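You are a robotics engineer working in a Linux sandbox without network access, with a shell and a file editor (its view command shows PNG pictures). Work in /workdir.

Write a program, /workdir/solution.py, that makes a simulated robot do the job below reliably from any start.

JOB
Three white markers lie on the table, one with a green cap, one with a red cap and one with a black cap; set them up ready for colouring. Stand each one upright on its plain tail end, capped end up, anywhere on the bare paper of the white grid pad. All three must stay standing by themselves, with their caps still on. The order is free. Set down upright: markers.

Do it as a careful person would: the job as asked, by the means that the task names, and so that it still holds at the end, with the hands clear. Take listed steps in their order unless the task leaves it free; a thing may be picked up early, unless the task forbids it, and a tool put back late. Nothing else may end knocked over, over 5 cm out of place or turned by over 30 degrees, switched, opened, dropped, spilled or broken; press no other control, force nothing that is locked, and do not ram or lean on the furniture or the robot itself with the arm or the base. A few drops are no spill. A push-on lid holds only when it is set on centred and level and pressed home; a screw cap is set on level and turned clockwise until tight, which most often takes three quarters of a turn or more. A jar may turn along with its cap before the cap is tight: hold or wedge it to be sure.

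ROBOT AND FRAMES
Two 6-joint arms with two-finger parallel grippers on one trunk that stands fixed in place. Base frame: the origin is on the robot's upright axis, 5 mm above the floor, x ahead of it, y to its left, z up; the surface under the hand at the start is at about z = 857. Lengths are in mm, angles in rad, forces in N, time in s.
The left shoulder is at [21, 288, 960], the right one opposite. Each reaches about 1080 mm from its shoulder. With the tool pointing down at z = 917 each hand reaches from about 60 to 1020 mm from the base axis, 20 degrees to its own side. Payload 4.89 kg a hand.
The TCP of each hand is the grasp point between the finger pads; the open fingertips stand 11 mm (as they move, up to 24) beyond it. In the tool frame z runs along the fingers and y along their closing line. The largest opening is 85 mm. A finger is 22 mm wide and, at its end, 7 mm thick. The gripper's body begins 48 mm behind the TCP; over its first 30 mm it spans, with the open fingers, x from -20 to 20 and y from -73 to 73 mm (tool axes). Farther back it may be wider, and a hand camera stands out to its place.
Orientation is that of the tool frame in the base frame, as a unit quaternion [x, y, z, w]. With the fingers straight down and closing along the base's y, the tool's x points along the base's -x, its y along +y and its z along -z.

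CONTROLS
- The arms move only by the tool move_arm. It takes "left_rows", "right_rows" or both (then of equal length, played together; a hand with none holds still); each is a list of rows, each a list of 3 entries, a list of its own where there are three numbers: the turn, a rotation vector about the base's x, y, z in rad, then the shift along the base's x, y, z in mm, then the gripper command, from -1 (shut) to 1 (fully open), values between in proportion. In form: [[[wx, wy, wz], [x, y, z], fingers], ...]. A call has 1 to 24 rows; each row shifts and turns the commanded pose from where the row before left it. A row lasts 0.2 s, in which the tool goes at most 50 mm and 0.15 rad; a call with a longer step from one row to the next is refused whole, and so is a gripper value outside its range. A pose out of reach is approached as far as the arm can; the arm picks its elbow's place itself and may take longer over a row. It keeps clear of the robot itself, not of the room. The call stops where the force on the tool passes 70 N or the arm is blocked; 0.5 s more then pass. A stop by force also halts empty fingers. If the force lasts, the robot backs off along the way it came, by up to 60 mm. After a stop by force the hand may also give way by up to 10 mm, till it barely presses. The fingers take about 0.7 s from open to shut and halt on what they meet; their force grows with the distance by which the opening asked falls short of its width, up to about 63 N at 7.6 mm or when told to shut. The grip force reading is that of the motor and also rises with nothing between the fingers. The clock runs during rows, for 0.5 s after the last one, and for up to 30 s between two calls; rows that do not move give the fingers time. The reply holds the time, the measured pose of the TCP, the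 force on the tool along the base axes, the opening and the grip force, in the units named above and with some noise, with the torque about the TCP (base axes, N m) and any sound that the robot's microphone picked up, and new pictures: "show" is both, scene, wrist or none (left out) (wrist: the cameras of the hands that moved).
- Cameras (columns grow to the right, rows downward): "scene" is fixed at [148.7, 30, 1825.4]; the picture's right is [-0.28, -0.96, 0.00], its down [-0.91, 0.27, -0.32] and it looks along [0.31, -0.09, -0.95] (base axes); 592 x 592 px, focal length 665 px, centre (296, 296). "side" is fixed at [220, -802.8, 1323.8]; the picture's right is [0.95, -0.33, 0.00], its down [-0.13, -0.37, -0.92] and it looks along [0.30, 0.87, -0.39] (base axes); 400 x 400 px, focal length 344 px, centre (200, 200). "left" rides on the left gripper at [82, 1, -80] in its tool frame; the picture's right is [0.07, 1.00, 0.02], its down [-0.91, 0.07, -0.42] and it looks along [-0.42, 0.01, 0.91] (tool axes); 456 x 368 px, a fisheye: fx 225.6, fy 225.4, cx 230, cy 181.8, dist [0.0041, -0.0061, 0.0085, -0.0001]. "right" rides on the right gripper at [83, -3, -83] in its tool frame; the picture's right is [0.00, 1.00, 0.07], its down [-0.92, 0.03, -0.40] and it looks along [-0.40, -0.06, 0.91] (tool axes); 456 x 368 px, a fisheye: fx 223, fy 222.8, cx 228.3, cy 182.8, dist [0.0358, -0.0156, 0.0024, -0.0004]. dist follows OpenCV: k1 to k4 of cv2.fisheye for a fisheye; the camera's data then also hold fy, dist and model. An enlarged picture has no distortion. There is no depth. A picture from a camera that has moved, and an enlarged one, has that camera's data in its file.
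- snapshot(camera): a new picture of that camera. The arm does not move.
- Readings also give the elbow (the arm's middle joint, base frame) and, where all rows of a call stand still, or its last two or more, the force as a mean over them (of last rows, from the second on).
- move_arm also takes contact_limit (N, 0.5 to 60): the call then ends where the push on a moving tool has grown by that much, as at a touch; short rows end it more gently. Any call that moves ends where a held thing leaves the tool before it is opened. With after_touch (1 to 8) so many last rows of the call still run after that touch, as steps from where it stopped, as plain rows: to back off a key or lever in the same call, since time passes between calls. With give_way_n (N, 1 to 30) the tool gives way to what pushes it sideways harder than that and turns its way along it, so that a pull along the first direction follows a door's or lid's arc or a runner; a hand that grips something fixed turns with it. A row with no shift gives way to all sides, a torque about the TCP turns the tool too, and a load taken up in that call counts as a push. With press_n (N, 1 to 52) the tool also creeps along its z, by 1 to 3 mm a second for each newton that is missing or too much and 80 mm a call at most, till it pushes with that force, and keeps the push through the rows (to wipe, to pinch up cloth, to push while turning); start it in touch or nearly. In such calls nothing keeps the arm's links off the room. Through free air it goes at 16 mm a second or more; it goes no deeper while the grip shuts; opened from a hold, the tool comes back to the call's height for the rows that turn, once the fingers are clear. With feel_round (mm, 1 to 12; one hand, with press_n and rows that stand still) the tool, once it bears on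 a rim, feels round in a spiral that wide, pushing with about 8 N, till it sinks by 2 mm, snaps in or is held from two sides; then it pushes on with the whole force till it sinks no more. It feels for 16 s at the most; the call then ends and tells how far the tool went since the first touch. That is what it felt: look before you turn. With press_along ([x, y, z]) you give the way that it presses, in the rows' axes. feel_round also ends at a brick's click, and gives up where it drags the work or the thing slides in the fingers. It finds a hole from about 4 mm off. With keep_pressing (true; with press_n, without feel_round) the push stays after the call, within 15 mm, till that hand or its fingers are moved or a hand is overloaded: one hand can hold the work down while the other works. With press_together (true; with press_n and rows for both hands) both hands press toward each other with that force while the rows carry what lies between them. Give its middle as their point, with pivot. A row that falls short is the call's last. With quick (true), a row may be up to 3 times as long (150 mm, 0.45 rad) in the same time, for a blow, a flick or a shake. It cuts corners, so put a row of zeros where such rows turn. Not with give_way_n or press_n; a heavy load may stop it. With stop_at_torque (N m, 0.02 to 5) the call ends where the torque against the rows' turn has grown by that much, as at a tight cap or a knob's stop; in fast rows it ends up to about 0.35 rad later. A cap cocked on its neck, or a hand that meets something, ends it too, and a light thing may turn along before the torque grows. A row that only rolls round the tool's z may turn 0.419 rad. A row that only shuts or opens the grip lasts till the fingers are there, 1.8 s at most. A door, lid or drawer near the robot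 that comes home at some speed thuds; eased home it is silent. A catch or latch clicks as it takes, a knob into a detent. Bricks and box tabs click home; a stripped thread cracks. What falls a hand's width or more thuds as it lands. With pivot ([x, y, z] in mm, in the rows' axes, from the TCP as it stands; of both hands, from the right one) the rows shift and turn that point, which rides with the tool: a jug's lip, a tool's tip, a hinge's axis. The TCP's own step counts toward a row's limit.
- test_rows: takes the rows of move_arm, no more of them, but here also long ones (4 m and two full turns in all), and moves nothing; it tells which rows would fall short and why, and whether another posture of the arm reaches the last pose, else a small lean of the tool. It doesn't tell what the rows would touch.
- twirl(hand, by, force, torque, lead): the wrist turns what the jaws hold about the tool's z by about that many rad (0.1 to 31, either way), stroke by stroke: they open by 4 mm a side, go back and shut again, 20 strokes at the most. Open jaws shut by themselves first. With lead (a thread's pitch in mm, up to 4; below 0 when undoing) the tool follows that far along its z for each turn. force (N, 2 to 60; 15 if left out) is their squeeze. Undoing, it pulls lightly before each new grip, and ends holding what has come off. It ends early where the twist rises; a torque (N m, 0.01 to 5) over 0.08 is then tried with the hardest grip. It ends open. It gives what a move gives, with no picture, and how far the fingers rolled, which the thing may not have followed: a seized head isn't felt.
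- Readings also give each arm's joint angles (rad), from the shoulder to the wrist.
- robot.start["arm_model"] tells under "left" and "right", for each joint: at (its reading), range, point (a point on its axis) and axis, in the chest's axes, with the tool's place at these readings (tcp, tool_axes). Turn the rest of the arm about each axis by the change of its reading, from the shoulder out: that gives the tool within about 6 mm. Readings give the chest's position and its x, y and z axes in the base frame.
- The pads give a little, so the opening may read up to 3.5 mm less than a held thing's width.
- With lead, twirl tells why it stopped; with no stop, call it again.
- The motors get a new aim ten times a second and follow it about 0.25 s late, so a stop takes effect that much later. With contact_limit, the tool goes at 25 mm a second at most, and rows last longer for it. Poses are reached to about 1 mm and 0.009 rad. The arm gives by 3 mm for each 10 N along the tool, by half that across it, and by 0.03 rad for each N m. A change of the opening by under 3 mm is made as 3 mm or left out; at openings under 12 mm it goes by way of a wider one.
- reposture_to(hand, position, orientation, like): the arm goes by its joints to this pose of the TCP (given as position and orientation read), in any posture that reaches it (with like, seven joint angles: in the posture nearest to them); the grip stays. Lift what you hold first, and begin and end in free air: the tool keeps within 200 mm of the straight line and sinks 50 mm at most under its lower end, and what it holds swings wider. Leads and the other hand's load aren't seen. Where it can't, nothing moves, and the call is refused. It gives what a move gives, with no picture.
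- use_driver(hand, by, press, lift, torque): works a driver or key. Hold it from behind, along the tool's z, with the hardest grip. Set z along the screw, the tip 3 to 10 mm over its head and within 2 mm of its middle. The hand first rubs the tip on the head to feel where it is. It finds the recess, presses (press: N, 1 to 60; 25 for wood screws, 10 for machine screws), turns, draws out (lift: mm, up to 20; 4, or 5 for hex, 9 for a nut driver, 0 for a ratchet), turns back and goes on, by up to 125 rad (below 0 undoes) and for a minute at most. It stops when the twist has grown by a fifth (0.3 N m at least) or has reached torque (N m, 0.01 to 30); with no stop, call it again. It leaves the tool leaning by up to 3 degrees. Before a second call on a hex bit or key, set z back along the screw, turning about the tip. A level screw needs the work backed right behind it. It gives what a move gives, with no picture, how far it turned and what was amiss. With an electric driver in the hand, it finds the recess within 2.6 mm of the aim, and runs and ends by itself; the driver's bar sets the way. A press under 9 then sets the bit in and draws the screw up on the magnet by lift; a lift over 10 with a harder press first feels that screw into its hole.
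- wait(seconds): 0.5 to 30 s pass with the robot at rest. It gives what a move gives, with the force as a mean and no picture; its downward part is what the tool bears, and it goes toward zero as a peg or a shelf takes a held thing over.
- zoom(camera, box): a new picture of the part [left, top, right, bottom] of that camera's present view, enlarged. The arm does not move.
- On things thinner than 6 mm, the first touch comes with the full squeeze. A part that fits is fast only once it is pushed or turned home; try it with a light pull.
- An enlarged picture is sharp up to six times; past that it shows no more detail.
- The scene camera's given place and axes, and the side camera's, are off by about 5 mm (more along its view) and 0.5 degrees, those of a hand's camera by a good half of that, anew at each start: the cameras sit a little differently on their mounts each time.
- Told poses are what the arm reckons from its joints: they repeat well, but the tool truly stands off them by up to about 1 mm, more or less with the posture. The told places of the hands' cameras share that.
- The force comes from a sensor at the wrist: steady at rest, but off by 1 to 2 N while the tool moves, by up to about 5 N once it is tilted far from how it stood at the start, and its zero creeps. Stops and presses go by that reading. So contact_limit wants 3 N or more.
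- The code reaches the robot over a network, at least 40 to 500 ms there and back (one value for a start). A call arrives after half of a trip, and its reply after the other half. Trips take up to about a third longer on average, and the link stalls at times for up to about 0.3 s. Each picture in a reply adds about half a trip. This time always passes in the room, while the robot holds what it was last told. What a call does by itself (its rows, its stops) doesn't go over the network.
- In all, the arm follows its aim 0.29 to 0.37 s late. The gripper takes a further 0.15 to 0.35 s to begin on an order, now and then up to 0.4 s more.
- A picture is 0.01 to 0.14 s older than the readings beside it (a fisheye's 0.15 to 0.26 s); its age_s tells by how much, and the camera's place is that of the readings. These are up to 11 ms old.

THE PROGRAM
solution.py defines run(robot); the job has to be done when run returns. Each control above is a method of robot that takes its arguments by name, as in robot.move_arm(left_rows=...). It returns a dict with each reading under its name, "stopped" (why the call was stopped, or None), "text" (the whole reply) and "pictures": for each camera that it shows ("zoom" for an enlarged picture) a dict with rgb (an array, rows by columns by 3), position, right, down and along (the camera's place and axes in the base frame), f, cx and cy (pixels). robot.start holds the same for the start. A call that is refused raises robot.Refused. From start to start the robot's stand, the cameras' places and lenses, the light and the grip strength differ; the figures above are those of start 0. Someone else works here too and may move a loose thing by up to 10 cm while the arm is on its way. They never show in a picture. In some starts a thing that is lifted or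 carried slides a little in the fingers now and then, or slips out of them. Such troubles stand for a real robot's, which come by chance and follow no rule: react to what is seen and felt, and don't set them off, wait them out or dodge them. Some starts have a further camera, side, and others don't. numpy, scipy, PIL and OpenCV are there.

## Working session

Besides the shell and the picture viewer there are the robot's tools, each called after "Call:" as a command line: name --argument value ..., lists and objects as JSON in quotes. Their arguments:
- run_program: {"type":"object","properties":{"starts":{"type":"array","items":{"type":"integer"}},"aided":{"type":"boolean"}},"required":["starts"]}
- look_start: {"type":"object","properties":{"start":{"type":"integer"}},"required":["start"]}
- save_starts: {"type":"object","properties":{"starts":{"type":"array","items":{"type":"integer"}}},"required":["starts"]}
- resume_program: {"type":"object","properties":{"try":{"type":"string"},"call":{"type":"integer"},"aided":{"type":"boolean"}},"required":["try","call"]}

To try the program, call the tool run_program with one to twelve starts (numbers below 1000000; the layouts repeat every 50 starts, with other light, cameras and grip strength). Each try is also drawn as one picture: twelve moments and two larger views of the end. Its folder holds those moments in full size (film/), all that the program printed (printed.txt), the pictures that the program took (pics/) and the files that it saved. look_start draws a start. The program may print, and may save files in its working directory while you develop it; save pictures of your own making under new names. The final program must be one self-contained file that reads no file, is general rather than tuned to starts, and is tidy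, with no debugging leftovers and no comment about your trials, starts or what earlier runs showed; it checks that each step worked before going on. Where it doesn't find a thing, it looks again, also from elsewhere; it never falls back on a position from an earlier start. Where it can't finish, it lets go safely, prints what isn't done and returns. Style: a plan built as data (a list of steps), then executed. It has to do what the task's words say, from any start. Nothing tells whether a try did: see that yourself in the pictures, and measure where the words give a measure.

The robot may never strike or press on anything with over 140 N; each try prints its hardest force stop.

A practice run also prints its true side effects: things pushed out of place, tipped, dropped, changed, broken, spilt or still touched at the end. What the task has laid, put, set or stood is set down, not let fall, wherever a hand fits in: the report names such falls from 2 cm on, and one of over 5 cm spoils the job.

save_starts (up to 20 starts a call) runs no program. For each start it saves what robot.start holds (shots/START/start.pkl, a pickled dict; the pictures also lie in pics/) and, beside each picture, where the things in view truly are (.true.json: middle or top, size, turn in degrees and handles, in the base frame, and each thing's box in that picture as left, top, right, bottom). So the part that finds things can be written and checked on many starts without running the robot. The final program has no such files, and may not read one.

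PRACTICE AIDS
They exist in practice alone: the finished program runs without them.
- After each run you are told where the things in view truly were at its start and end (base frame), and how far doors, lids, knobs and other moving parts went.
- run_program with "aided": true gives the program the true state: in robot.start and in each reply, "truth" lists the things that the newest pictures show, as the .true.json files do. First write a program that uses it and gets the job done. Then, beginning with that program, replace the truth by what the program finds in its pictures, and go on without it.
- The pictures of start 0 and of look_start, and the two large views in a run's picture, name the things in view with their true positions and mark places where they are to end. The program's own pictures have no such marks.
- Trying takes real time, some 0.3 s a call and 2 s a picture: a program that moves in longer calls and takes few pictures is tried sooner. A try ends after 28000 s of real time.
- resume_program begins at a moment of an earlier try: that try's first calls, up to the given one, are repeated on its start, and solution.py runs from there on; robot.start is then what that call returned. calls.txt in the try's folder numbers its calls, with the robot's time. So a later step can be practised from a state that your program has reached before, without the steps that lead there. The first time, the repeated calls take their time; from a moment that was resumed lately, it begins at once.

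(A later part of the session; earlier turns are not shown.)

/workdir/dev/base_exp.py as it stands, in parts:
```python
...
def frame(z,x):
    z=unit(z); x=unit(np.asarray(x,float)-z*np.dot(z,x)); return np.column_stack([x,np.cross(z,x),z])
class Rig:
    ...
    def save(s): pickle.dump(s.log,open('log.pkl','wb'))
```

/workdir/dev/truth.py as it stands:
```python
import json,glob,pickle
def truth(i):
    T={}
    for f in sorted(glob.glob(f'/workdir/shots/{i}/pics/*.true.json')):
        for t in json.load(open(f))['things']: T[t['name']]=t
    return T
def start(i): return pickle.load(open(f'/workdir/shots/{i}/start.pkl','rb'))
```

View /workdir/dev/m.png

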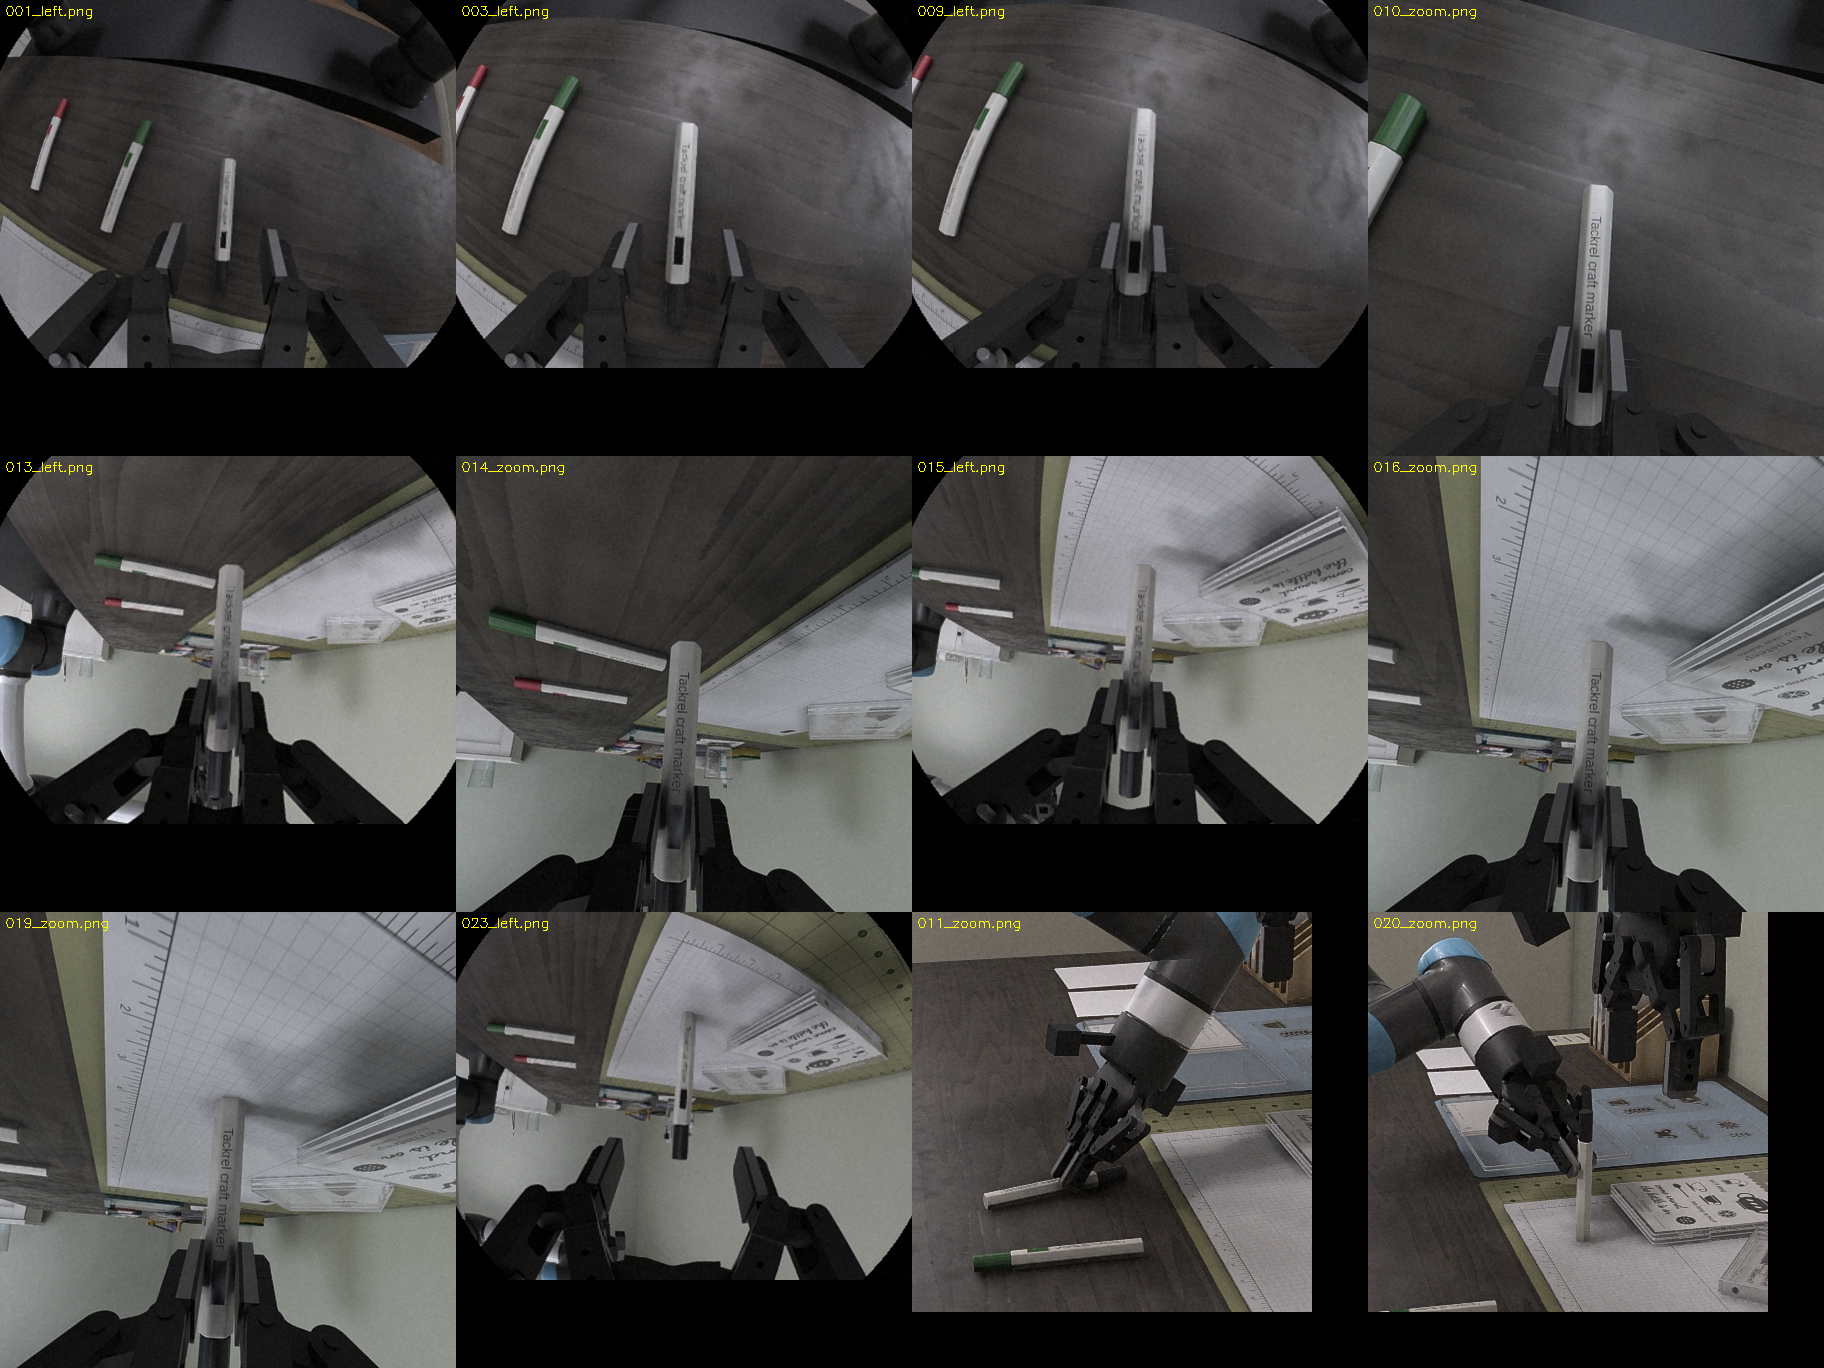

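```bash
cd /workdir && mkdir -p src && cat > src/10_geometry.py <<'E'
# ---------------------------------------------------------------- geometry

def unit(v):
    v = np.asarray(v, float)
    return v / np.maximum(np.linalg.norm(v, axis=-1, keepdims=True), 1e-9)


def dot(a, b):
    return np.sum(a * b, axis=-1)


def heading(yaw):
    yaw = np.asarray(yaw, float)
    return np.stack([np.cos(yaw), np.sin(yaw), np.zeros_like(yaw)], -1)


def azimuth(v):
    return np.arctan2(v[..., 1], v[..., 0])


def turn_between(first, second):
    """Rotation vector, in base axes, that takes one tool frame into another."""
    return Rotation.from_matrix(second @ np.swapaxes(first, -1, -2)).as_rotvec()


def gap_to_segment(points, a, b):
    share = np.clip(dot(points - a, b - a) / max(dot(b - a, b - a), 1e-9), 0, 1)
    return np.linalg.norm(points - a - share[..., None] * (b - a), axis=-1)


def tool_frames(poses):
    """TCP positions and tool axes of poses [x, y, z, yaw, lean].

    x, y, z place the pinch point. The closing line is level, the camera's side
    faces the azimuth yaw, and lean swings the fingertips toward that side.
    """
    poses = np.asarray(poses, float)
    side, lean = heading(poses[..., 3]), poses[..., 4:5]
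    x = side * np.cos(lean) + UP * np.sin(lean)
    z = side * np.sin(lean) - UP * np.cos(lean)
    axes = np.stack([x, np.cross(z, x), z], -1)
    return poses[..., :3] - axes @ PINCH, axes


def shifted(pose, offset):
    moved = np.array(pose, float)
    moved[..., :3] += offset
    return moved


def route(corners, stride=35.0, turn=0.12):
    """Closely spaced poses on the way through the given ones, without the first."""
    legs = []
    for a, b in zip(corners, corners[1:]):
        steps = max(np.linalg.norm(b[:3] - a[:3]) / stride, np.linalg.norm(b[3:] - a[3:]) / turn)
        legs.append(np.linspace(a, b, int(steps) + 2)[1:])
    return np.concatenate(legs)


class Linkage:
    """One arm's kinematics, elbow up, and the spheres that enclose its links."""

    def __init__(self, start, side):
        model = start["arm_model"][side]
        chest, axes = np.array(start["chest position"]), np.array(start["chest axes"])
        point = chest + np.array(model["point"]) @ axes
        hinge, roll = np.array(model["axis"])[[1, 6]] @ axes
        tcp = chest + np.array(model["tcp"]) @ axes
        self.base = point[0]
        self.offset = (point - self.base) @ hinge
        self.upper = np.linalg.norm(np.cross(point[3] - point[1], hinge))
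        self.fore = np.linalg.norm(np.cross(point[4] - point[3], hinge))
        self.neck = np.linalg.norm(np.cross(tcp - point[5], roll))
        self.hand = abs((tcp - point[5]) @ roll)
        self.bend_limit = model["range"][3][1]
        self.roll_limit = model["range"][6][1]

    def bearing(self, tcp, axes):
        """Azimuth of the plane in which the arm folds."""
        out = tcp - self.hand * axes[..., 2] - self.base
        radius = np.hypot(out[..., 0], out[..., 1])
        return azimuth(out) - np.arcsin(np.clip(self.offset[6] / radius, -1, 1))

    def unwound(self, poses):
        """The same poses with each yaw in the one turn that the wrist can roll through."""
        poses = np.array(poses, float)
        bearing = self.bearing(*tool_frames(poses))
        poses[..., 3] = bearing + (poses[..., 3] - bearing) % (2 * np.pi)
        return poses

    def posture(self, poses):
        """For n poses: sphere centres, their radii and the least spare joint travel."""
        tcp, axes = tool_frames(poses)
        radial = heading(self.bearing(tcp, axes))
        hinge = np.cross(UP, radial)
        wrist = tcp - self.hand * axes[..., 2]
        neck = unit(np.cross(axes[..., 2], hinge))
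        reach = wrist - self.neck * neck - self.base
        out, high = dot(reach, radial), reach[:, 2]
        cosine = (out ** 2 + high ** 2 - self.upper ** 2 - self.fore ** 2) / (2 * self.upper * self.fore)
        bend = np.arccos(np.clip(cosine, -1, 1))
        lift = np.arctan2(out, high) - np.arctan2(self.fore * np.sin(bend), self.upper + self.fore * np.cos(bend))
        roll = np.arccos(np.clip(-dot(axes[..., 0], neck), -1, 1))
        spare = np.min([bend - 0.3, self.bend_limit - bend, self.roll_limit - roll,
                        dot(wrist - self.base, radial) / 100 - 1], axis=0)

        elbow = self.base + self.upper * (radial * np.sin(lift)[:, None] + UP * np.cos(lift)[:, None])
        cuff = self.base + radial * out[:, None] + UP * high[:, None]
        balls = [(tcp + axes @ ball[:3], ball[3]) for ball in HAND_SPHERES]
        balls += [(cuff + hinge * self.offset[6] + neck * step, 50) for step in (-20, 45)]
        balls += [(cuff + hinge * self.offset[6] * share, 52) for share in (-0.1, 0.5)]
        balls += [(cuff + (elbow - cuff) * share + hinge * self.offset[3], 50) for share in np.linspace(0.15, 1, 6)]
        balls += [(elbow + (self.base - elbow) * share + hinge * self.offset[1], 70) for share in np.linspace(0, 1, 6)]
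        return np.stack([ball[0] for ball in balls], 1), np.array([ball[1] for ball in balls]), spare


E
cat > src/00_head.py <<'E'
import cv2
import numpy as np
from dataclasses import dataclass
from scipy.spatial.transform import Rotation
UP = np.array([0.0, 0.0, 1.0])
PINCH = np.array([-6.0, 0.0, 20.0])
HAND_SPHERES = np.array([
    [0, 20, 10, 15], [0, -20, 10, 15], [0, 26, -18, 18], [0, -26, -18, 18],
    [0, 42, -45, 24], [0, -42, -45, 24], [0, 42, -72, 24], [0, -42, -72, 24],
    [0, 0, -85, 40], [0, 0, -125, 45], [0, 0, -165, 46], [0, 0, -205, 46], [0, 0, -255, 52],
    [90, 0, -95, 28], [55, 0, -115, 16], [-48, 0, -125, 26]], float)

E
cat > src/20_view.py <<'E'
# ---------------------------------------------------------------- pictures

class View:
    """A picture together with its camera."""

    def __init__(self, picture):
        self.rgb = np.asarray(picture["rgb"], np.float32)
        self.eye = np.array(picture["position"], float)
        self.axes = np.array([picture["right"], picture["down"], picture["along"]], float)
        self.focal = np.array([picture["f"], picture.get("fy", picture["f"])], float)
        self.centre = np.array([picture["cx"], picture["cy"]], float)
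        self.fisheye = picture.get("model") == "fisheye"
        self.dist = np.append(picture.get("dist", []), np.zeros(5))

    def project(self, points):
        """Pixels of base-frame points, and whether the picture holds them."""
        ray = (np.asarray(points, float) - self.eye) @ self.axes.T
        flat = ray[..., :2] / np.maximum(ray[..., 2:], 1e-3)
        radius = np.maximum(np.linalg.norm(flat, axis=-1, keepdims=True), 1e-9)
        angle = np.arctan(radius)
        if self.fisheye:
            flat = flat / radius * angle * np.polyval([*self.dist[3::-1], 1], angle ** 2)
        else:
            flat = flat * np.polyval([*self.dist[[4, 1, 0]], 1], np.minimum(radius, 1) ** 2)
        pixel = flat * self.focal + self.centre
        inside = np.all((pixel > 1) & (pixel < np.array(self.rgb.shape[1::-1]) - 1), axis=-1)
        return pixel, inside & (angle[..., 0] < 1.0)

    def sample(self, points):
        """Colours at a 2-d array of base-frame points, and where they are valid."""
        pixel, inside = self.project(points)
        pixel = np.clip(pixel - 0.5, -1, 4096).astype(np.float32)
        return cv2.remap(self.rgb, pixel, None, cv2.INTER_LINEAR, borderMode=cv2.BORDER_REPLICATE), inside


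E
cat src/00_head.py src/10_geometry.py src/20_view.py > dev/core.py
cd dev && python3 -c "
from truth import *
import collections
for i in range(40):
    s=start(i)
    print(i,[(c,p['rgb'].shape[:2],round(p['f']),p.get('model'),None if c in('left','right') else p.get('dist')) for c,p in s['pictures'].items()], s['pictures']['scene']['position'])
" | head -40
cat > ov.py <<'E'
from core import *
from truth import *
from PIL import Image
s=start(0); log=pickle.load(open('../runs/003_start0/log.pkl','rb'))
L=Linkage(s,'left'); ims=[]
def pose5(r):
    R=Rotation.from_quat(r['left_orientation']).as_matrix(); p=np.array(r['left_position'])+R@PINCH
    h=np.cross(UP,R[:,1]); return np.array([*p,azimuth(h),np.arctan2(R[:,2]@h,-R[2,2])])
for n,k,r in log:
    if 'left_position' in r: last=r
    pics=[r['pictures']['zoom']] if (n=='zoom' and k['camera']=='side') else []
    if 'scene' in r['pictures'] and 14<r['time']<16: pics=[r['pictures']['scene']]
    for pic in pics:
        v=View(pic); c,rad,sp=L.posture(pose5(last)[None]); print(pose5(last),sp,last['left_joint angles'],last['left_elbow'],c[0,-7])
        K=800/v.rgb.shape[0]
        im=cv2.resize(np.clip(255*(v.rgb/255)**.6,0,255).astype(np.uint8),(800,800))
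        px,_=v.project(c[0])
        for q,cc,rr in zip(px,c[0],rad):
            cv2.circle(im,tuple((q*K).astype(int)),int(K*rr*v.focal[0]/((cc-v.eye)@v.axes[2])),(255,255,0),1)
        ims.append(im)
Image.fromarray(np.hstack(ims)).save('m.png')
E
python3 ov.py
```

```text
0 [('scene', (592, 592), 665, None, None), ('right', (368, 456), 223, 'fisheye', None), ('left', (368, 456), 226, 'fisheye', None), ('side', (400, 400), 344, None, None)] [ 148.7   30.  1825.4]
1 [('scene', (592, 592), 813, None, None), ('right', (368, 456), 221, 'fisheye', None), ('left', (368, 456), 225, 'fisheye', None), ('side', (400, 400), 462, None, None)] [ 105.4   57.8 2073.7]
2 [('scene', (592, 592), 634, None, None), ('right', (368, 456), 223, 'fisheye', None), ('left', (368, 456), 215, 'fisheye', None), ('side', (400, 400), 360, None, None)] [ 250.9 -166.8 1735. ]
3 [('scene', (592, 592), 558, None, None), ('right', (368, 456), 214, 'fisheye', None), ('left', (368, 456), 211, 'fisheye', None), ('side', (400, 400), 497, None, None)] [ 636.1  202.8 1790.4]
4 [('scene', (592, 592), 690, None, None), ('right', (368, 456), 215, 'fisheye', None), ('left', (368, 456), 218, 'fisheye', None), ('side', (400, 400), 392, None, None)] [  82.6  -33.5 1714.6]
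5 [('scene', (592, 592), 661, None, None), ('right', (368, 456), 210, 'fisheye', None), ('left', (368, 456), 231, 'fisheye', None), ('side', (400, 400), 420, None, None)] [ 974.4  169.8 1713.4]
6 [('scene', (592, 592), 491, None, None), ('right', (368, 456), 217, 'fisheye', None), ('left', (368, 456), 236, 'fisheye', None), ('side', (400, 400), 367, None, None)] [ 267.5   34.5 1704.8]
7 [('scene', (592, 592), 813, None, None), ('right', (368, 456), 221, 'fisheye', None), ('left', (368, 456), 227, 'fisheye', None), ('side', (400, 400), 525, None, None)] [  91.3  -67.1 2167.9]
8 [('scene', (592, 592), 552, None, None), ('right', (368, 456), 239, 'fisheye', None), ('left', (368, 456), 224, 'fisheye', None), ('side', (400, 400), 366, None, None)] [ 234.3 -103.3 1745. ]
9 [('scene', (592, 592), 483, None, None), ('right', (368, 456), 234, 'fisheye', None), ('left', (368, 456), 218, 'fisheye', None), ('side', (400, 400), 371, None, None)] [ 373.9   17.2 1711.4]
10 [('scene', (592, 592), 569, None, None), ('right', (368, 456), 229, 'fisheye', None), ('left', (368, 456), 234, 'fisheye', None), ('side', (400, 400), 432, None, None)] [ 184.6   -4.1 1683.4]
11 [('scene', (592, 592), 648, None, None), ('right', (368, 456), 228, 'fisheye', None), ('left', (368, 456), 222, 'fisheye', None), ('side', (400, 400), 501, None, None)] [ 311.8   27.4 1819.3]
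12 [('scene', (592, 592), 572, None, None), ('right', (368, 456), 214, 'fisheye', None), ('left', (368, 456), 233, 'fisheye', None), ('side', (400, 400), 341, None, None)] [ 209.4  -15.4 1692.7]
13 [('scene', (592, 592), 655, None, None), ('right', (368, 456), 221, 'fisheye', None), ('left', (368, 456), 210, 'fisheye', None), ('side', (400, 400), 512, None, None)] [ 198.7   21.4 1887.5]
14 [('scene', (592, 592), 681, None, None), ('right', (368, 456), 228, 'fisheye', None), ('left', (368, 456), 231, 'fisheye', None), ('side', (400, 400), 402, None, None)] [ 137.3   25.1 1648.1]
15 [('scene', (592, 592), 641, None, None), ('right', (368, 456), 222, 'fisheye', None), ('left', (368, 456), 215, 'fisheye', None), ('side', (400, 400), 342, None, None)] [ 175.4   62.5 1746.1]
16 [('scene', (592, 592), 550, None, None), ('right', (368, 456), 235, 'fisheye', None), ('left', (368, 456), 213, 'fisheye', None), ('side', (400, 400), 425, None, None)] [ 458.7  -64.1 1682.8]
17 [('scene', (592, 592), 671, None, None), ('right', (368, 456), 205, 'fisheye', None), ('left', (368, 456), 216, 'fisheye', None), ('side', (400, 400), 485, None, None)] [ 876.6  126.5 1818. ]
18 [('scene', (592, 592), 613, None, None), ('right', (368, 456), 209, 'fisheye', None), ('left', (368, 456), 236, 'fisheye', None), ('side', (400, 400), 424, None, None)] [ 336.8  -18.5 1745.5]
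19 [('scene', (592, 592), 537, None, None), ('right', (368, 456), 232, 'fisheye', None), ('left', (368, 456), 212, 'fisheye', None), ('side', (400, 400), 505, None, None)] [ 547.9 -111.9 1798.4]
20 [('scene', (592, 592), 813, None, None), ('right', (368, 456), 237, 'fisheye', None), ('left', (368, 456), 230, 'fisheye', None), ('side', (400, 400), 499, None, None)] [ 232.7   63.7 2248. ]
21 [('scene', (592, 592), 590, None, None), ('right', (368, 456), 216, 'fisheye', None), ('left', (368, 456), 235, 'fisheye', None), ('side', (400, 400), 430, None, None)] [ 326.1  -17.6 1905.1]
22 [('scene', (592, 592), 543, None, None), ('right', (368, 456), 230, 'fisheye', None), ('left', (368, 456), 234, 'fisheye', None), ('side', (400, 400), 399, None, None)] [ 811.1 -151.9 1743.7]
23 [('scene', (592, 592), 627, None, None), ('right', (368, 456), 222, 'fisheye', None), ('left', (368, 456), 226, 'fisheye', None), ('side', (400, 400), 313, None, None)] [ 885.1   52.7 1867.7]
24 [('scene', (592, 592), 582, None, None), ('right', (368, 456), 246, 'fisheye', None), ('left', (368, 456), 213, 'fisheye', None), ('side', (400, 400), 400, None, None)] [ 636.4   96.6 1900.9]
25 [('scene', (592, 592), 600, None, None), ('right', (368, 456), 215, 'fisheye', None), ('left', (368, 456), 229, 'fisheye', None), ('side', (400, 400), 379, None, None)] [ 215.7 -111.2 1631.8]
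26 [('scene', (592, 592), 540, None, None), ('right', (368, 456), 240, 'fisheye', None), ('left', (368, 456), 234, 'fisheye', None), ('side', (400, 400), 414, None, None)] [ 297.7    5.7 1712. ]
27 [('scene', (592, 592), 547, None, None), ('right', (368, 456), 213, 'fisheye', None), ('left', (368, 456), 227, 'fisheye', None), ('side', (400, 400), 354, None, None)] [ 966.2  -44.  1838.8]
28 [('scene', (592, 592), 580, None, None), ('right', (368, 456), 209, 'fisheye', None), ('left', (368, 456), 227, 'fisheye', None), ('side', (400, 400), 404, None, None)] [ 272.5  -90.5 1803.9]
29 [('scene', (592, 592), 569, None, None), ('right', (368, 456), 242, 'fisheye', None), ('left', (368, 456), 221, 'fisheye', None), ('side', (400, 400), 458, None, None)] [ 880.5  -64.4 1793.3]
30 [('scene', (592, 592), 612, None, None), ('right', (368, 456), 235, 'fisheye', None), ('left', (368, 456), 219, 'fisheye', None), ('side', (400, 400), 509, None, None)] [ 784.3  237.  1868.4]
31 [('scene', (592, 592), 663, None, None), ('right', (368, 456), 222, 'fisheye', None), ('left', (368, 456), 222, 'fisheye', None), ('side', (400, 400), 550, None, None)] [ 276.3 -176.6 1688.4]
32 [('scene', (592, 592), 472, None, None), ('right', (368, 456), 218, 'fisheye', None), ('left', (368, 456), 240, 'fisheye', None), ('side', (400, 400), 496, None, None)] [ 299.5  -21.2 1722.5]
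33 [('scene', (592, 592), 813, None, None), ('right', (368, 456), 225, 'fisheye', None), ('left', (368, 456), 224, 'fisheye', None), ('side', (400, 400), 496, None, None)] [ 416.1  -81.3 2229.3]
34 [('scene', (592, 592), 556, None, None), ('right', (368, 456), 220, 'fisheye', None), ('left', (368, 456), 221, 'fisheye', None), ('side', (400, 400), 349, None, None)] [ 654.7  182.  1903.5]
35 [('scene', (592, 592), 656, None, None), ('right', (368, 456), 218, 'fisheye', None), ('left', (368, 456), 227, 'fisheye', None), ('side', (400, 400), 464, None, None)] [ 192.7    4.2 1713.6]
36 [('scene', (592, 592), 568, None, None), ('right', (368, 456), 224, 'fisheye', None), ('left', (368, 456), 236, 'fisheye', None), ('side', (400, 400), 331, None, None)] [ 385.9  -59.3 1781. ]
37 [('scene', (592, 592), 646, None, None), ('right', (368, 456), 205, 'fisheye', None), ('left', (368, 456), 210, 'fisheye', None), ('side', (400, 400), 407, None, None)] [ 611.9   31.9 1862.7]
38 [('scene', (592, 592), 595, None, None), ('right', (368, 456), 230, 'fisheye', None), ('left', (368, 456), 237, 'fisheye', None), ('side', (400, 400), 456, None, None)] [ 390.9  219.9 1736.6]
39 [('scene', (592, 592), 585, None, None), ('right', (368, 456), 234, 'fisheye', None), ('left', (368, 456), 239, 'fisheye', None), ('side', (400, 400), 321, None, None)] [ 262.2 -111.8 1872.5]
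[ 4.37308023e+02  1.06791171e+02  8.65799914e+02 -3.01171202e+00
  6.14481261e-01] [1.13301696] [0.29, 0.414, 0.0, 1.726, 1.567, 1.339, 0.356] [222.0, 364.0, 1349.0] [ 221.19990151  364.9711773  1349.32365602]
[ 4.50055187e+02  8.92592566e+01  9.95545228e+02  1.87034022e+00
 -9.60024039e-01] [0.39011331] [-0.037, -0.12, 0.0, 2.473, 2.709, 0.658, -1.131] [9.0, 411.0, 1382.0] [   8.62512735  411.03030912 1381.70197929]
[599.55599142  81.44710134 950.2927165    1.86414022  -0.95737084] [0.72754733] [-0.009, 0.325, 0.0, 2.136, 2.845, 0.668, -1.1] [195.0, 414.1, 1363.0] [ 194.74737115  414.05705659 1362.96272789]
```

View /workdir/dev/m.png

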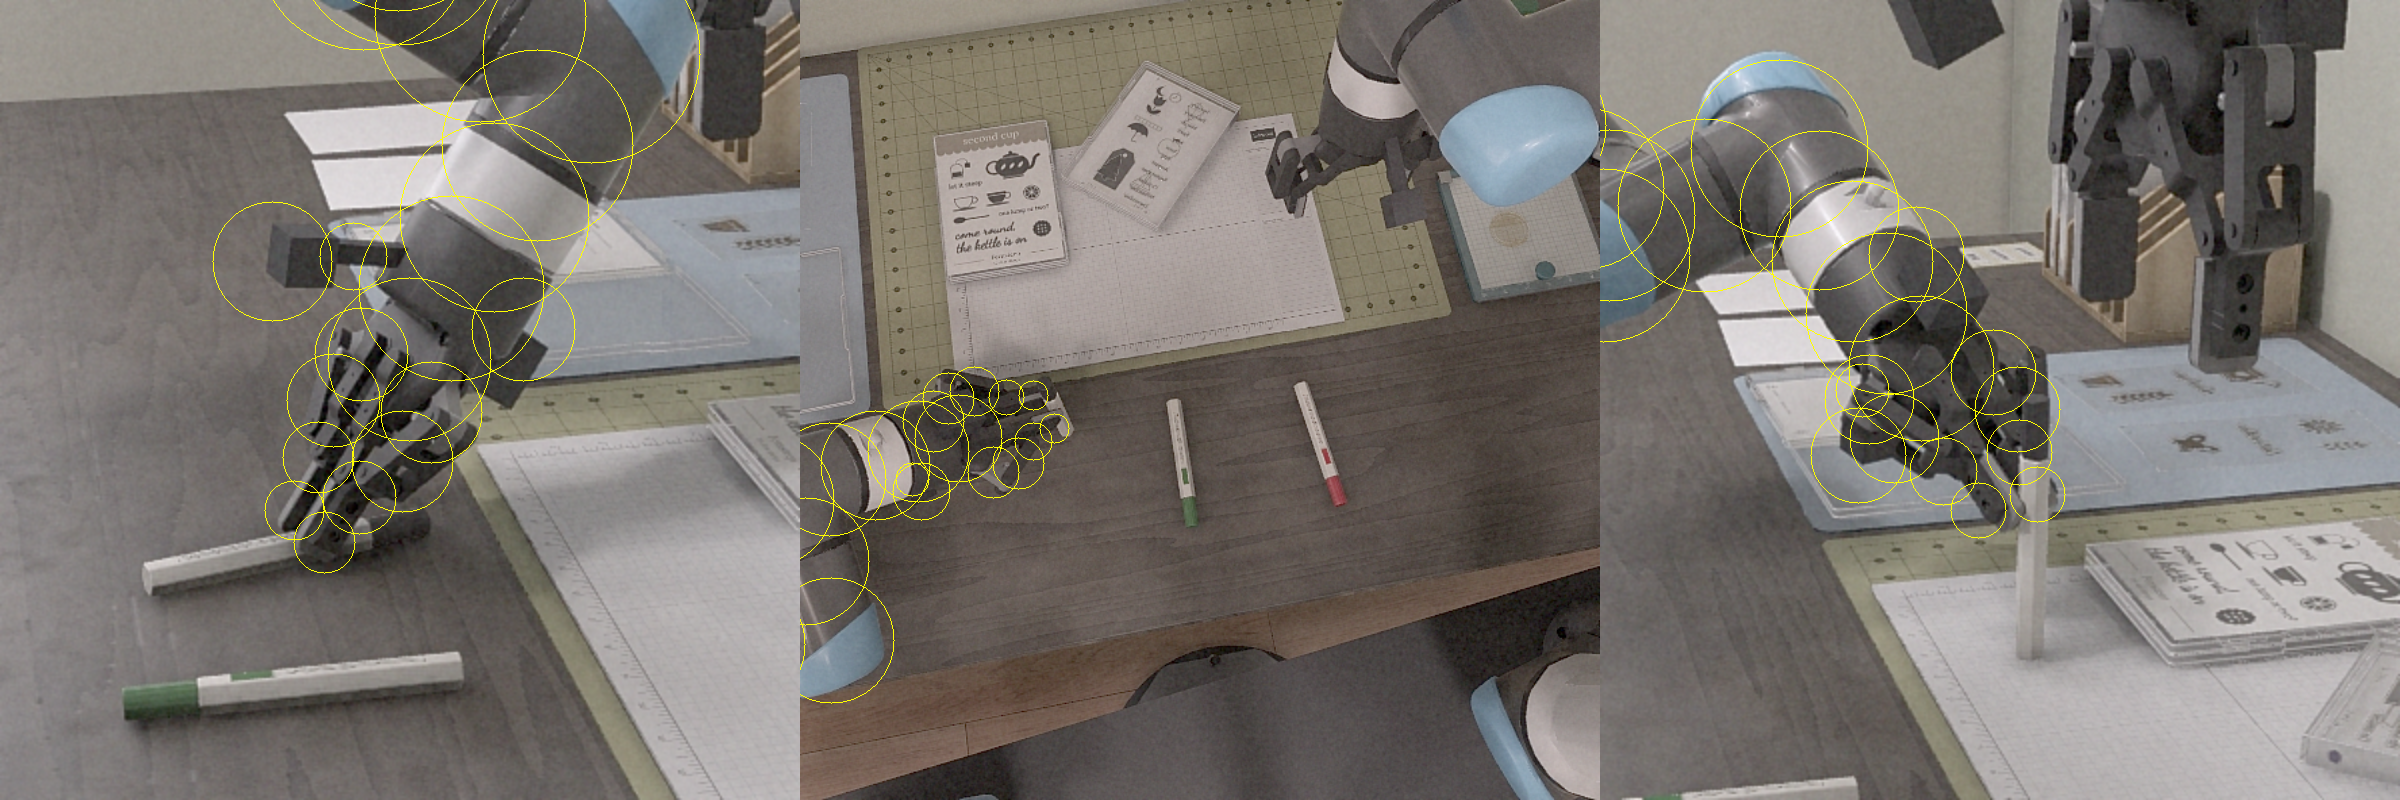

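```bash
cd /workdir && cat > src/00_head.py <<'E'
"""Stand the three markers on the grid pad, capped end up.

A marker is pinched with the hand leaning toward its tail, so that a quarter
turn about the closing line brings it upright with the hand still clear of the
table. Lengths are in mm, angles in rad, places in the base frame.
"""
from dataclasses import dataclass, field

import cv2
import numpy as np
from scipy import ndimage, optimize
from scipy.spatial import ConvexHull
from scipy.spatial.transform import Rotation

UP = np.array([0.0, 0.0, 1.0])
COLOURS = ("green", "red", "black")

# The hand, in its tool frame.
PINCH = np.array([-6.0, 0.0, 20.0])
FINGER_CORNER = np.array([-11.0, 0.0, 23.0])
FULL_OPENING, PICK_OPENING, RELEASE_OPENING = 85.0, 36.0, 50.0
HAND_SPHERES = np.array([
    [0, 20, 10, 15], [0, -20, 10, 15], [0, 26, -18, 18], [0, -26, -18, 18],
    [0, 42, -45, 24], [0, -42, -45, 24], [0, 42, -72, 24], [0, -42, -72, 24],
    [0, 0, -85, 40], [0, 0, -125, 45], [0, 0, -165, 46], [0, 0, -205, 46], [0, 0, -255, 52],
    [85, 0, -92, 23], [55, 0, -112, 16], [-48, 0, -112, 26]], float)
FINGER_SPHERES = 4

# A marker: the nominal length of its white barrel, and the rest as shares of that length.
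BARREL = 108.0
CAP_SHARE, WIDTH_SHARE, AXIS_SHARE, GRIP_SHARE = 0.283, 0.143, 0.063, 0.77

# Heights over the table.
TRAVEL_HEIGHT, HOVER_HEIGHT, CARRY_HEIGHT = 220.0, 100.0, 35.0
FLAT_THINGS, TALL_THINGS = 16.0, 115.0

PICK_LEANS = np.radians([20, 25, 30, 35, 40, 45])
WITHDRAWAL = 70.0


class Setback(Exception):
    """A step did not have the result it should have."""


@dataclass
class Marker:
    colour: str
    tail: np.ndarray
    axis: np.ndarray
    barrel: float
    score: float = 0.0

    def at(self, share):
        """The point of the axis so many barrel lengths from the tail."""
        return self.tail + self.axis * self.barrel * share

    @property
    def top(self):
        return self.at(1 + CAP_SHARE)


E
cat > src/40_arm.py <<'E'
# ---------------------------------------------------------------- moving

class Arm:
    """Moves one arm and keeps track of the pose it was last told to take."""

    def __init__(self, robot, side):
        self.robot, self.side = robot, side
        self.linkage = Linkage(robot.start, side)
        self.reply = robot.start
        self.tcp, self.axes = self.measured()
        self.opening = min(self.reading("opening"), FULL_OPENING)

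    def reading(self, name):
        return self.reply[f"{self.side}_{name}"]

    def measured(self):
        return np.array(self.reading("position")), Rotation.from_quat(self.reading("orientation")).as_matrix()

    @property
    def pose(self):
        side = unit(np.cross(UP, self.axes[:, 1]))
        lean = np.arctan2(self.axes[:, 2] @ side, -self.axes[2, 2])
        return self.linkage.unwound([*(self.tcp + self.axes @ PINCH), azimuth(side), lean])

    def rows(self, tcps, frames, stride=45.0, turn=0.14):
        fingers = 2 * self.opening / FULL_OPENING - 1
        rows, tcp, axes = [], self.tcp, self.axes
        for next_tcp, next_axes in zip(tcps, frames):
            swing, shift = turn_between(axes, next_axes), next_tcp - tcp
            count = int(max(np.linalg.norm(swing) / turn, np.linalg.norm(shift) / stride)) + 1
            rows += [[(swing / count).tolist(), (shift / count).tolist(), fingers]] * count
            tcp, axes = next_tcp, next_axes
        return rows

    def track(self, tcps, frames, stride=45.0, **options):
        """Go through these tool frames; returns why the arm stopped early, or None."""
        rows = self.rows(tcps, frames, stride)
        for first in range(0, len(rows), 24):
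            self.reply = self.robot.move_arm(**{f"{self.side}_rows": rows[first:first + 24]}, **options)
            if self.reply["stopped"]:
                break
        tcp, axes = self.measured()
        turned = np.linalg.norm(turn_between(axes, frames[-1])) < 0.025
        arrived = turned and np.linalg.norm(tcp - tcps[-1]) < 4
        stopped = self.reply["stopped"] or (None if arrived else "the arm fell short")
        self.tcp = tcp if stopped else tcps[-1]
        self.axes = frames[-1] if turned else axes
        return stopped

    def move(self, tcps, frames, stride=45.0, **options):
        stopped = self.track(tcps, frames, stride, **options)
        if stopped:
            raise Setback(stopped)

    def follow(self, corners, stride=45.0, **options):
        self.move(*tool_frames(route([self.pose, *corners])), stride, **options)

    def shift(self, offset, stride=45.0, **options):
        self.move([self.tcp + offset], [self.axes], stride, **options)

    def lower(self, depth, stride, force):
        """Sink by at most this depth; returns whether something was touched."""
        return bool(self.track([self.tcp - depth * UP], [self.axes], stride, contact_limit=force))

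    def set_fingers(self, opening):
        self.opening = float(opening)
        self.track([self.tcp] * 2, [self.axes] * 2)
        return self.reading("opening")

    def can_follow(self, corners):
        rows = self.rows(*tool_frames(route([self.pose, *corners], 400.0, 0.7)), 1e4, 10.0)
        try:
            reply = self.robot.test_rows(**{f"{self.side}_rows": rows[:24]})
        except self.robot.Refused:
            return False
        return "would fall short" not in reply["text"]

    def view(self):
        return View(self.robot.snapshot(camera=self.side)["pictures"][self.side])


E
cat > src/50_plan.py <<'E'
# ---------------------------------------------------------------- planning

@dataclass
class Desk:
    """What is known about the workplace."""
    table: float
    spots: np.ndarray = None
    open_area: np.ndarray = None
    lying: dict = field(default_factory=dict)
    standing: dict = field(default_factory=dict)


@dataclass
class Transfer:
    """How one marker gets from where it lies to where it is to stand."""
    arm: Arm
    marker: Marker
    lean: float
    spot: np.ndarray
    yaw: float

    @property
    def grip(self):
        return grip_pose(self.arm, self.marker, self.lean)

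    @property
    def place(self):
        return place_poses(self.arm, self.marker, self.lean, self.spot[None], [self.yaw])[0]

    def way_in(self, desk):
        return overhead_way(self.arm, shifted(self.grip, HOVER_HEIGHT * UP), desk)

    def way_over(self):
        """Up, upright and across to the spot, with the tail kept low all the way."""
        grip, place = self.grip, shifted(self.place, CARRY_HEIGHT * UP)
        lifted = shifted(grip, CARRY_HEIGHT * UP)
        corners = []
        for share in np.linspace(0, 1, 4):
            corner = shifted(lifted, (place[2] - lifted[2]) * np.sin(share * np.pi / 2) * UP)
            corner[3:] += share * (place[3:] - grip[3:])
            corners.append(corner)
        return [*corners, place]

    def way_out(self, desk):
        back = withdrawn(self.place)
        return [back, raised(back, desk)]


def grip_pose(arm, marker, lean):
    return arm.linkage.unwound([*marker.at(GRIP_SHARE), azimuth(-marker.axis), lean])


def place_poses(arm, marker, lean, spots, yaws):
    pinch = spots[:, :3] + GRIP_SHARE * marker.barrel * UP
    return arm.linkage.unwound([[*point, yaw, lean - np.pi / 2] for point in pinch for yaw in yaws])


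def withdrawn(poses):
    return shifted(poses, -WITHDRAWAL * tool_frames(poses)[1][..., 2])


def raised(pose, desk):
    return shifted(pose, max(desk.table + TRAVEL_HEIGHT - pose[2], 0) * UP)


def overhead_way(arm, goal, desk):
    return [raised(arm.pose, desk), raised(goal, desk), goal]


def shortfall(have, want):
    return np.maximum(1 - have / want, 0) ** 2


def risks(arm, poses, desk, arms):
    """For each pose, how badly it lacks joint travel or room; 0 where it has plenty."""
    centres, radii, spare = arm.linkage.posture(poses)
    height = centres[..., 2] - desk.table

    def room_over_step(inward, upward):
        """Least clearance from a block that begins where both distances run out."""
        outside = np.hypot(np.maximum(inward, 0), np.maximum(upward, 0))
        return (outside + np.minimum(np.maximum(inward, upward), 0) - radii).min(axis=1)

    inward = -(centres[..., :2] @ desk.open_area[:, :2].T + desk.open_area[:, 2]).max(axis=-1)
    from_base = centres - arm.linkage.base
    risk = 6 * shortfall(spare, 0.3) + 100 * (spare < 0.04)
    risk += 6 * shortfall((height - radii)[:, FINGER_SPHERES:].min(axis=1) - FLAT_THINGS, 15)
    risk += 2 * shortfall(room_over_step(inward, height - TALL_THINGS), 40)
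    risk += 6 * shortfall(room_over_step(from_base[..., 0] - 100, from_base[..., 2] + 160), 50)
    for other in arms:
        if other is not arm:
            their_centres, their_radii, _ = other.linkage.posture(other.pose[None])
            gaps = np.linalg.norm(centres[:, :, None] - their_centres[0, ::2], axis=-1) - their_radii[::2]
            risk += 6 * shortfall((gaps.min(axis=2) - radii).min(axis=1), 70)
    for marker in desk.standing.values():
        room = (gap_to_segment(centres, marker.tail, marker.top) - radii).min(axis=1) - 8
        risk += 15 * shortfall(room, 50) + 100 * (room < 6)
    return risk


def choose_transfer(marker, desk, arms):
    """The safest arm, lean, spot and hand direction with which the whole way can be driven."""
    yaws = np.radians(np.arange(0, 360, 15))
    spots = desk.spots
    spot_cost = 8 * shortfall(spots[:, 3], 55) + np.linalg.norm(spots[:, :3] - marker.at(0.5), axis=1) / 150
    for other in desk.standing.values():
        spot_cost += 8 * shortfall(np.linalg.norm(spots[:, :3] - other.tail, axis=1), 150)
    for other in desk.lying.values():
        if other.colour != marker.colour:
            spot_cost += 20 * shortfall(gap_to_segment(spots[:, :3], other.tail, other.top), 120)
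    best = np.argsort(spot_cost)[:40]
    spots, spot_cost = spots[best], spot_cost[best]

    options = []
    for arm in arms:
        for lean in PICK_LEANS:
            grip = grip_pose(arm, marker, lean)
            places = place_poses(arm, marker, lean, spots, yaws)
            liking = (np.repeat(spot_cost, len(yaws)) + 0.15 * np.abs(places[:, 3] - grip[3])
                      + ((lean - PICK_LEANS[2]) / 0.25) ** 2)
            risk = np.maximum(risks(arm, places, desk, arms), risks(arm, withdrawn(places), desk, arms))
            cost = liking + risk + risks(arm, grip[None], desk, arms)
            for turn in range(len(yaws)):
                at = np.argmin(cost[turn::len(yaws)])
                options.append((cost[at * len(yaws) + turn], Transfer(arm, marker, lean, spots[at, :3], yaws[turn])))

    ranked = []
    for cost, transfer in sorted(options, key=lambda option: option[0])[:80]:
        arm, over = transfer.arm, transfer.way_over()
        corners = [*transfer.way_in(desk), transfer.grip, *over, transfer.place, *transfer.way_out(desk)]
        cost += risks(arm, route([raised(arm.pose, desk), *corners]), desk, arms).max()
        ranked.append((cost, transfer, corners))
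    for cost, transfer, corners in sorted(ranked, key=lambda option: option[0])[:40]:
        if cost < 100 and transfer.arm.can_follow(corners):
            transfer.cost = cost
            return transfer
    raise Setback("no safe way to stand it up")


E
cat > dev/logwrap.py <<'E'


# ---- dev logging
import pickle as _pickle, time as _time
class _Proxy:
    def __init__(s, r): s._r=r; s.start=r.start; s.Refused=r.Refused; s.log=[('start',{},r.start)]; s.truth={}; s._t(r.start)
    def _t(s,r):
        for t in r.get('truth',[]) or []: s.truth[t['name']]=t
    def __getattr__(s,n):
        f=getattr(s._r,n)
        def g(**k):
            import sys
            fr=sys._getframe(1); st=[]
            while fr and len(st)<7: st.append(fr.f_code.co_name); fr=fr.f_back
            r=f(**k); s.log.append((n,{**k,'_stack':st},r)); s._t(r); return r
        return g
_run=run
def run(robot):
    p=_Proxy(robot); t=_time.process_time()
    try: _run(p)
    finally:
        _pickle.dump(p.log,open('log.pkl','wb')); print('cpu',round(_time.process_time()-t,1))
E
cat > dev/aided.py <<'E'
def true_marker(T,c):
    m=T[c+' marker']; a=np.radians(m['yaw']-90-3.3); u=heading(a)
    cap=T.get(c+' marker cap')
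    if cap is not None and abs(np.linalg.norm(np.array(cap['centre'])-m['centre'])-0.435*m['size'][2])<2: u=unit(np.array(cap['centre'])-m['centre'])
    L=m['size'][2]
    return Marker(c,np.array(m['centre'])-u*L/2,u,L*113/139)
def true_desk(T):
    p=T['grid paper pad']; k=p['size'][0]/432; a=np.radians(p['yaw']+90); ex,ey=heading(a),heading(a+np.pi/2)
    c=np.array([*p['centre'][:2],p['foot_top_z'][1]])
    d=Desk(T['red marker']['foot_top_z'][0])
    d.spots=np.array([[*(c+k*(x*ex+y*ey)),k*min(x+140,-15-x,216-abs(y))] for x in (-100,-80,-60) for y in range(-180,181,20)])
    d.lying={col:true_marker(T,col) for col in COLOURS}
    pts=[(c+k*(x*ex+y*ey))[:2] for x,y in ((-140,-216),(-140,216),(-15,216),(140,-216))]
    for m in d.lying.values():
        for e in (m.tail,m.top): pts+=list((e+55*heading(np.arange(8)*np.pi/4))[:,:2])
    d.open_area=ConvexHull(pts).equations
    return d
def park_pose(arm,desk):
    return arm.linkage.unwound([arm.linkage.base[0]+400,arm.linkage.base[1],desk.table+280,np.pi,0])
E
cat > dev/plantest.py <<'E'
from core import *
from truth import *
import time
exec(open('aided.py').read())
class Fake:
    Refused=KeyError
    def __init__(s,st): s.start=st
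    def test_rows(s,**k): return {'text':''}
for i in range(40):
    s=start(i); T=truth(i); d=true_desk(T); r=Fake(s); arms=[Arm(r,'left'),Arm(r,'right')]
    def park():
        for a in arms: a.tcp,a.axes=tool_frames(park_pose(a,d))
    park(); out=[]; t=time.time()
    mid=np.mean([m.at(.5) for m in d.lying.values()],0)
    for m in sorted(d.lying.values(),key=lambda m:np.linalg.norm(m.at(.5)-mid)):
        try: tr=choose_transfer(m,d,arms)
        except Setback: out.append('FAIL'); continue
        out.append(f"{'far ' if m.axis[0]>0 else 'near'} y{m.tail[1]:4.0f} {tr.arm.side[0]} l{np.degrees(tr.lean):.0f} dir{(np.degrees(tr.yaw))-180:4.0f} s{tr.spot[1]:4.0f} c{tr.cost:4.1f}")
        del d.lying[m.colour]; d.standing[m.colour]=Marker(m.colour,tr.spot,UP,m.barrel)
    print(i,' | '.join(out),round(time.time()-t,1))
E
cat src/*.py > dev/core.py; cd dev; python3 plantest.py
```

```text
0 near y -33 r l30 dir 135 s -54 c57.2 | far  y  95 l l30 dir  15 s  92 c57.2 | near y-178 l l30 dir -30 s-200 c57.6 3.3
1 far  y -59 r l30 dir -60 s -34 c 3.4 | far  y  64 l l30 dir  45 s 134 c 9.1 | far  y-195 r l40 dir -15 s-181 c 9.1 3.0
2 near y   0 r l25 dir 120 s -11 c 8.8 | near y 129 r l30 dir  45 s 179 c12.6 | far  y-133 l l35 dir -30 s-158 c10.7 3.2
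3 far  y -32 r l30 dir -60 s -19 c10.0 | far  y-149 l l30 dir -30 s-166 c11.3 | far  y 165 l l30 dir  45 s 169 c 9.9 3.3
4 far  y -34 r l30 dir -45 s -33 c 6.8 | near y-182 l l30 dir -45 s-188 c14.5 | near y 112 r l30 dir  45 s 140 c14.3 3.3
5 far  y -32 r l30 dir -60 s -26 c 3.0 | far  y-162 r l40 dir -30 s-157 c 8.6 | far  y  86 l l35 dir  45 s 140 c 5.8 3.0
6 near y  22 r l25 dir 135 s  79 c 8.6 | near y -61 l l25 dir-135 s -96 c14.4 | far  y 202 l l30 dir  60 s 251 c 3.6 3.4
7 far  y -17 l l30 dir -15 s -18 c79.5 | far  y-175 r l30 dir   0 s-146 c79.6 | far  y 138 l l30 dir  15 s 173 c79.4 2.9
8 near y -13 r l25 dir 135 s   5 c 5.7 | far  y 163 l l40 dir  60 s 175 c 3.7 | near y-188 r l30 dir -45 s-149 c13.8 3.2
9 near y  13 r l25 dir 120 s  52 c 8.2 | far  y 172 l l30 dir  45 s -45 c 5.7 | near y-185 r l30 dir 165 s-123 c16.3 3.2
10 far  y  -6 r l30 dir -60 s -22 c 1.5 | far  y 130 l l35 dir  60 s 184 c 5.1 | far  y-171 l l45 dir -15 s-135 c 9.4 3.1
11 far  y -10 l l30 dir -15 s  -8 c24.3 | far  y-139 r l30 dir   0 s-133 c24.5 | far  y 138 r l30 dir   0 s 160 c24.2 2.7
12 far  y  57 r l30 dir -60 s   9 c 1.4 | far  y 192 l l40 dir  60 s 198 c 2.8 | far  y-101 r l40 dir -30 s-123 c10.5 3.0
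13 FAIL | FAIL | FAIL 2.7
14 far  y   6 l l30 dir  75 s  80 c 1.5 | far  y 103 l l30 dir  45 s   7 c 7.5 | far  y-135 r l40 dir -30 s-124 c11.0 2.9
15 near y  28 r l25 dir 135 s  58 c 6.4 | far  y -80 l l40 dir -15 s -77 c10.2 | near y 187 r l30 dir  45 s 233 c15.2 3.1
16 far  y  70 l l30 dir  60 s  87 c 2.1 | far  y 162 l l30 dir  45 s  -7 c 5.7 | far  y-113 r l45 dir   0 s-100 c11.2 2.9
17 near y  -2 l l30 dir-120 s -29 c44.3 | near y-178 r l30 dir 120 s-156 c44.5 | far  y 182 r l30 dir -15 s 139 c44.3 3.1
18 far  y -37 r l30 dir -60 s -13 c 2.6 | far  y-127 r l40 dir -15 s-136 c 9.9 | far  y 105 l l30 dir  60 s 192 c 3.6 3.1
19 far  y -70 r l30 dir  90 s -70 c 3.5 | far  y  89 l l30 dir  45 s 103 c 3.7 | far  y-219 r l30 dir -45 s-240 c 9.4 3.1
20 near y  12 r l30 dir 135 s  13 c75.2 | far  y-109 l l30 dir -15 s-116 c75.5 | near y 169 r l30 dir  45 s 207 c75.3 3.2
21 far  y -16 l l30 dir  15 s -27 c54.4 | far  y-131 l l30 dir -15 s-172 c54.4 | far  y 179 l l30 dir  15 s 140 c54.5 2.8
22 far  y -40 r l30 dir -60 s -13 c 3.0 | far  y-175 r l45 dir  15 s 137 c 9.7 | far  y 152 l l30 dir  30 s-107 c15.2 3.0
23 FAIL | FAIL | FAIL 2.9
24 far  y  14 l l30 dir   0 s  15 c59.1 | far  y 181 l l30 dir -15 s 163 c59.0 | far  y-150 r l30 dir   0 s-154 c59.1 3.0
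25 near y  46 l l25 dir-105 s -84 c 8.8 | far  y 161 l l30 dir  75 s 174 c 1.8 | near y-141 r l25 dir -45 s   8 c19.0 2.9
26 far  y   1 r l30 dir -75 s -44 c 1.6 | far  y 163 l l35 dir  60 s 165 c 2.6 | far  y-134 r l35 dir -30 s  32 c 9.6 3.0
27 far  y  26 l l30 dir   0 s  50 c46.9 | near y 138 r l30 dir  45 s 221 c47.0 | near y-187 r l30 dir 105 s-121 c46.9 3.0
28 far  y   4 r l30 dir -30 s   2 c 9.6 | far  y-182 r l30 dir -30 s-146 c 9.4 | far  y 179 l l30 dir  45 s 193 c 9.7 3.0
29 far  y  -3 l l30 dir   0 s -24 c31.1 | near y 107 r l30 dir  45 s 160 c31.2 | near y-146 l l30 dir -30 s-168 c31.3 3.0
30 far  y  56 l l30 dir -30 s  27 c42.1 | far  y 176 l l30 dir   0 s 177 c42.0 | far  y-125 r l30 dir -15 s-144 c42.0 2.9
31 far  y   2 r l30 dir -75 s -48 c 1.5 | near y 135 r l25 dir 135 s 144 c13.1 | near y-158 r l30 dir 165 s-124 c20.2 3.0
32 far  y -30 r l30 dir -75 s -49 c 1.5 | far  y-134 r l30 dir -30 s  46 c10.0 | far  y 133 l l30 dir  45 s 178 c 7.0 3.0
33 near y  28 l l30 dir-120 s  21 c47.4 | near y 128 r l30 dir  30 s 188 c47.8 | far  y-125 r l30 dir   0 s-145 c47.5 2.8
34 FAIL | FAIL | FAIL 2.6
35 near y -20 r l25 dir 135 s -50 c 7.8 | far  y 127 l l30 dir  45 s 136 c 2.9 | near y-198 r l30 dir -60 s-214 c12.0 2.9
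36 far  y -12 r l30 dir -60 s -25 c 4.3 | far  y-141 r l30 dir -45 s-170 c 6.6 | far  y 186 l l30 dir  45 s 163 c 5.3 2.8
37 far  y -48 l l30 dir  15 s   2 c32.5 | far  y-193 r l30 dir -15 s-166 c32.4 | far  y 144 l l30 dir   0 s 170 c32.5 2.9
38 far  y -13 l l30 dir  60 s  35 c 2.1 | far  y-124 r l35 dir -30 s-112 c 8.7 | far  y 129 l l35 dir  45 s 202 c 4.2 2.8
39 far  y  33 l l30 dir -15 s  29 c65.6 | far  y-105 l l30 dir   0 s-100 c66.0 | far  y 168 l l30 dir  30 s 180 c65.8 2.8
```

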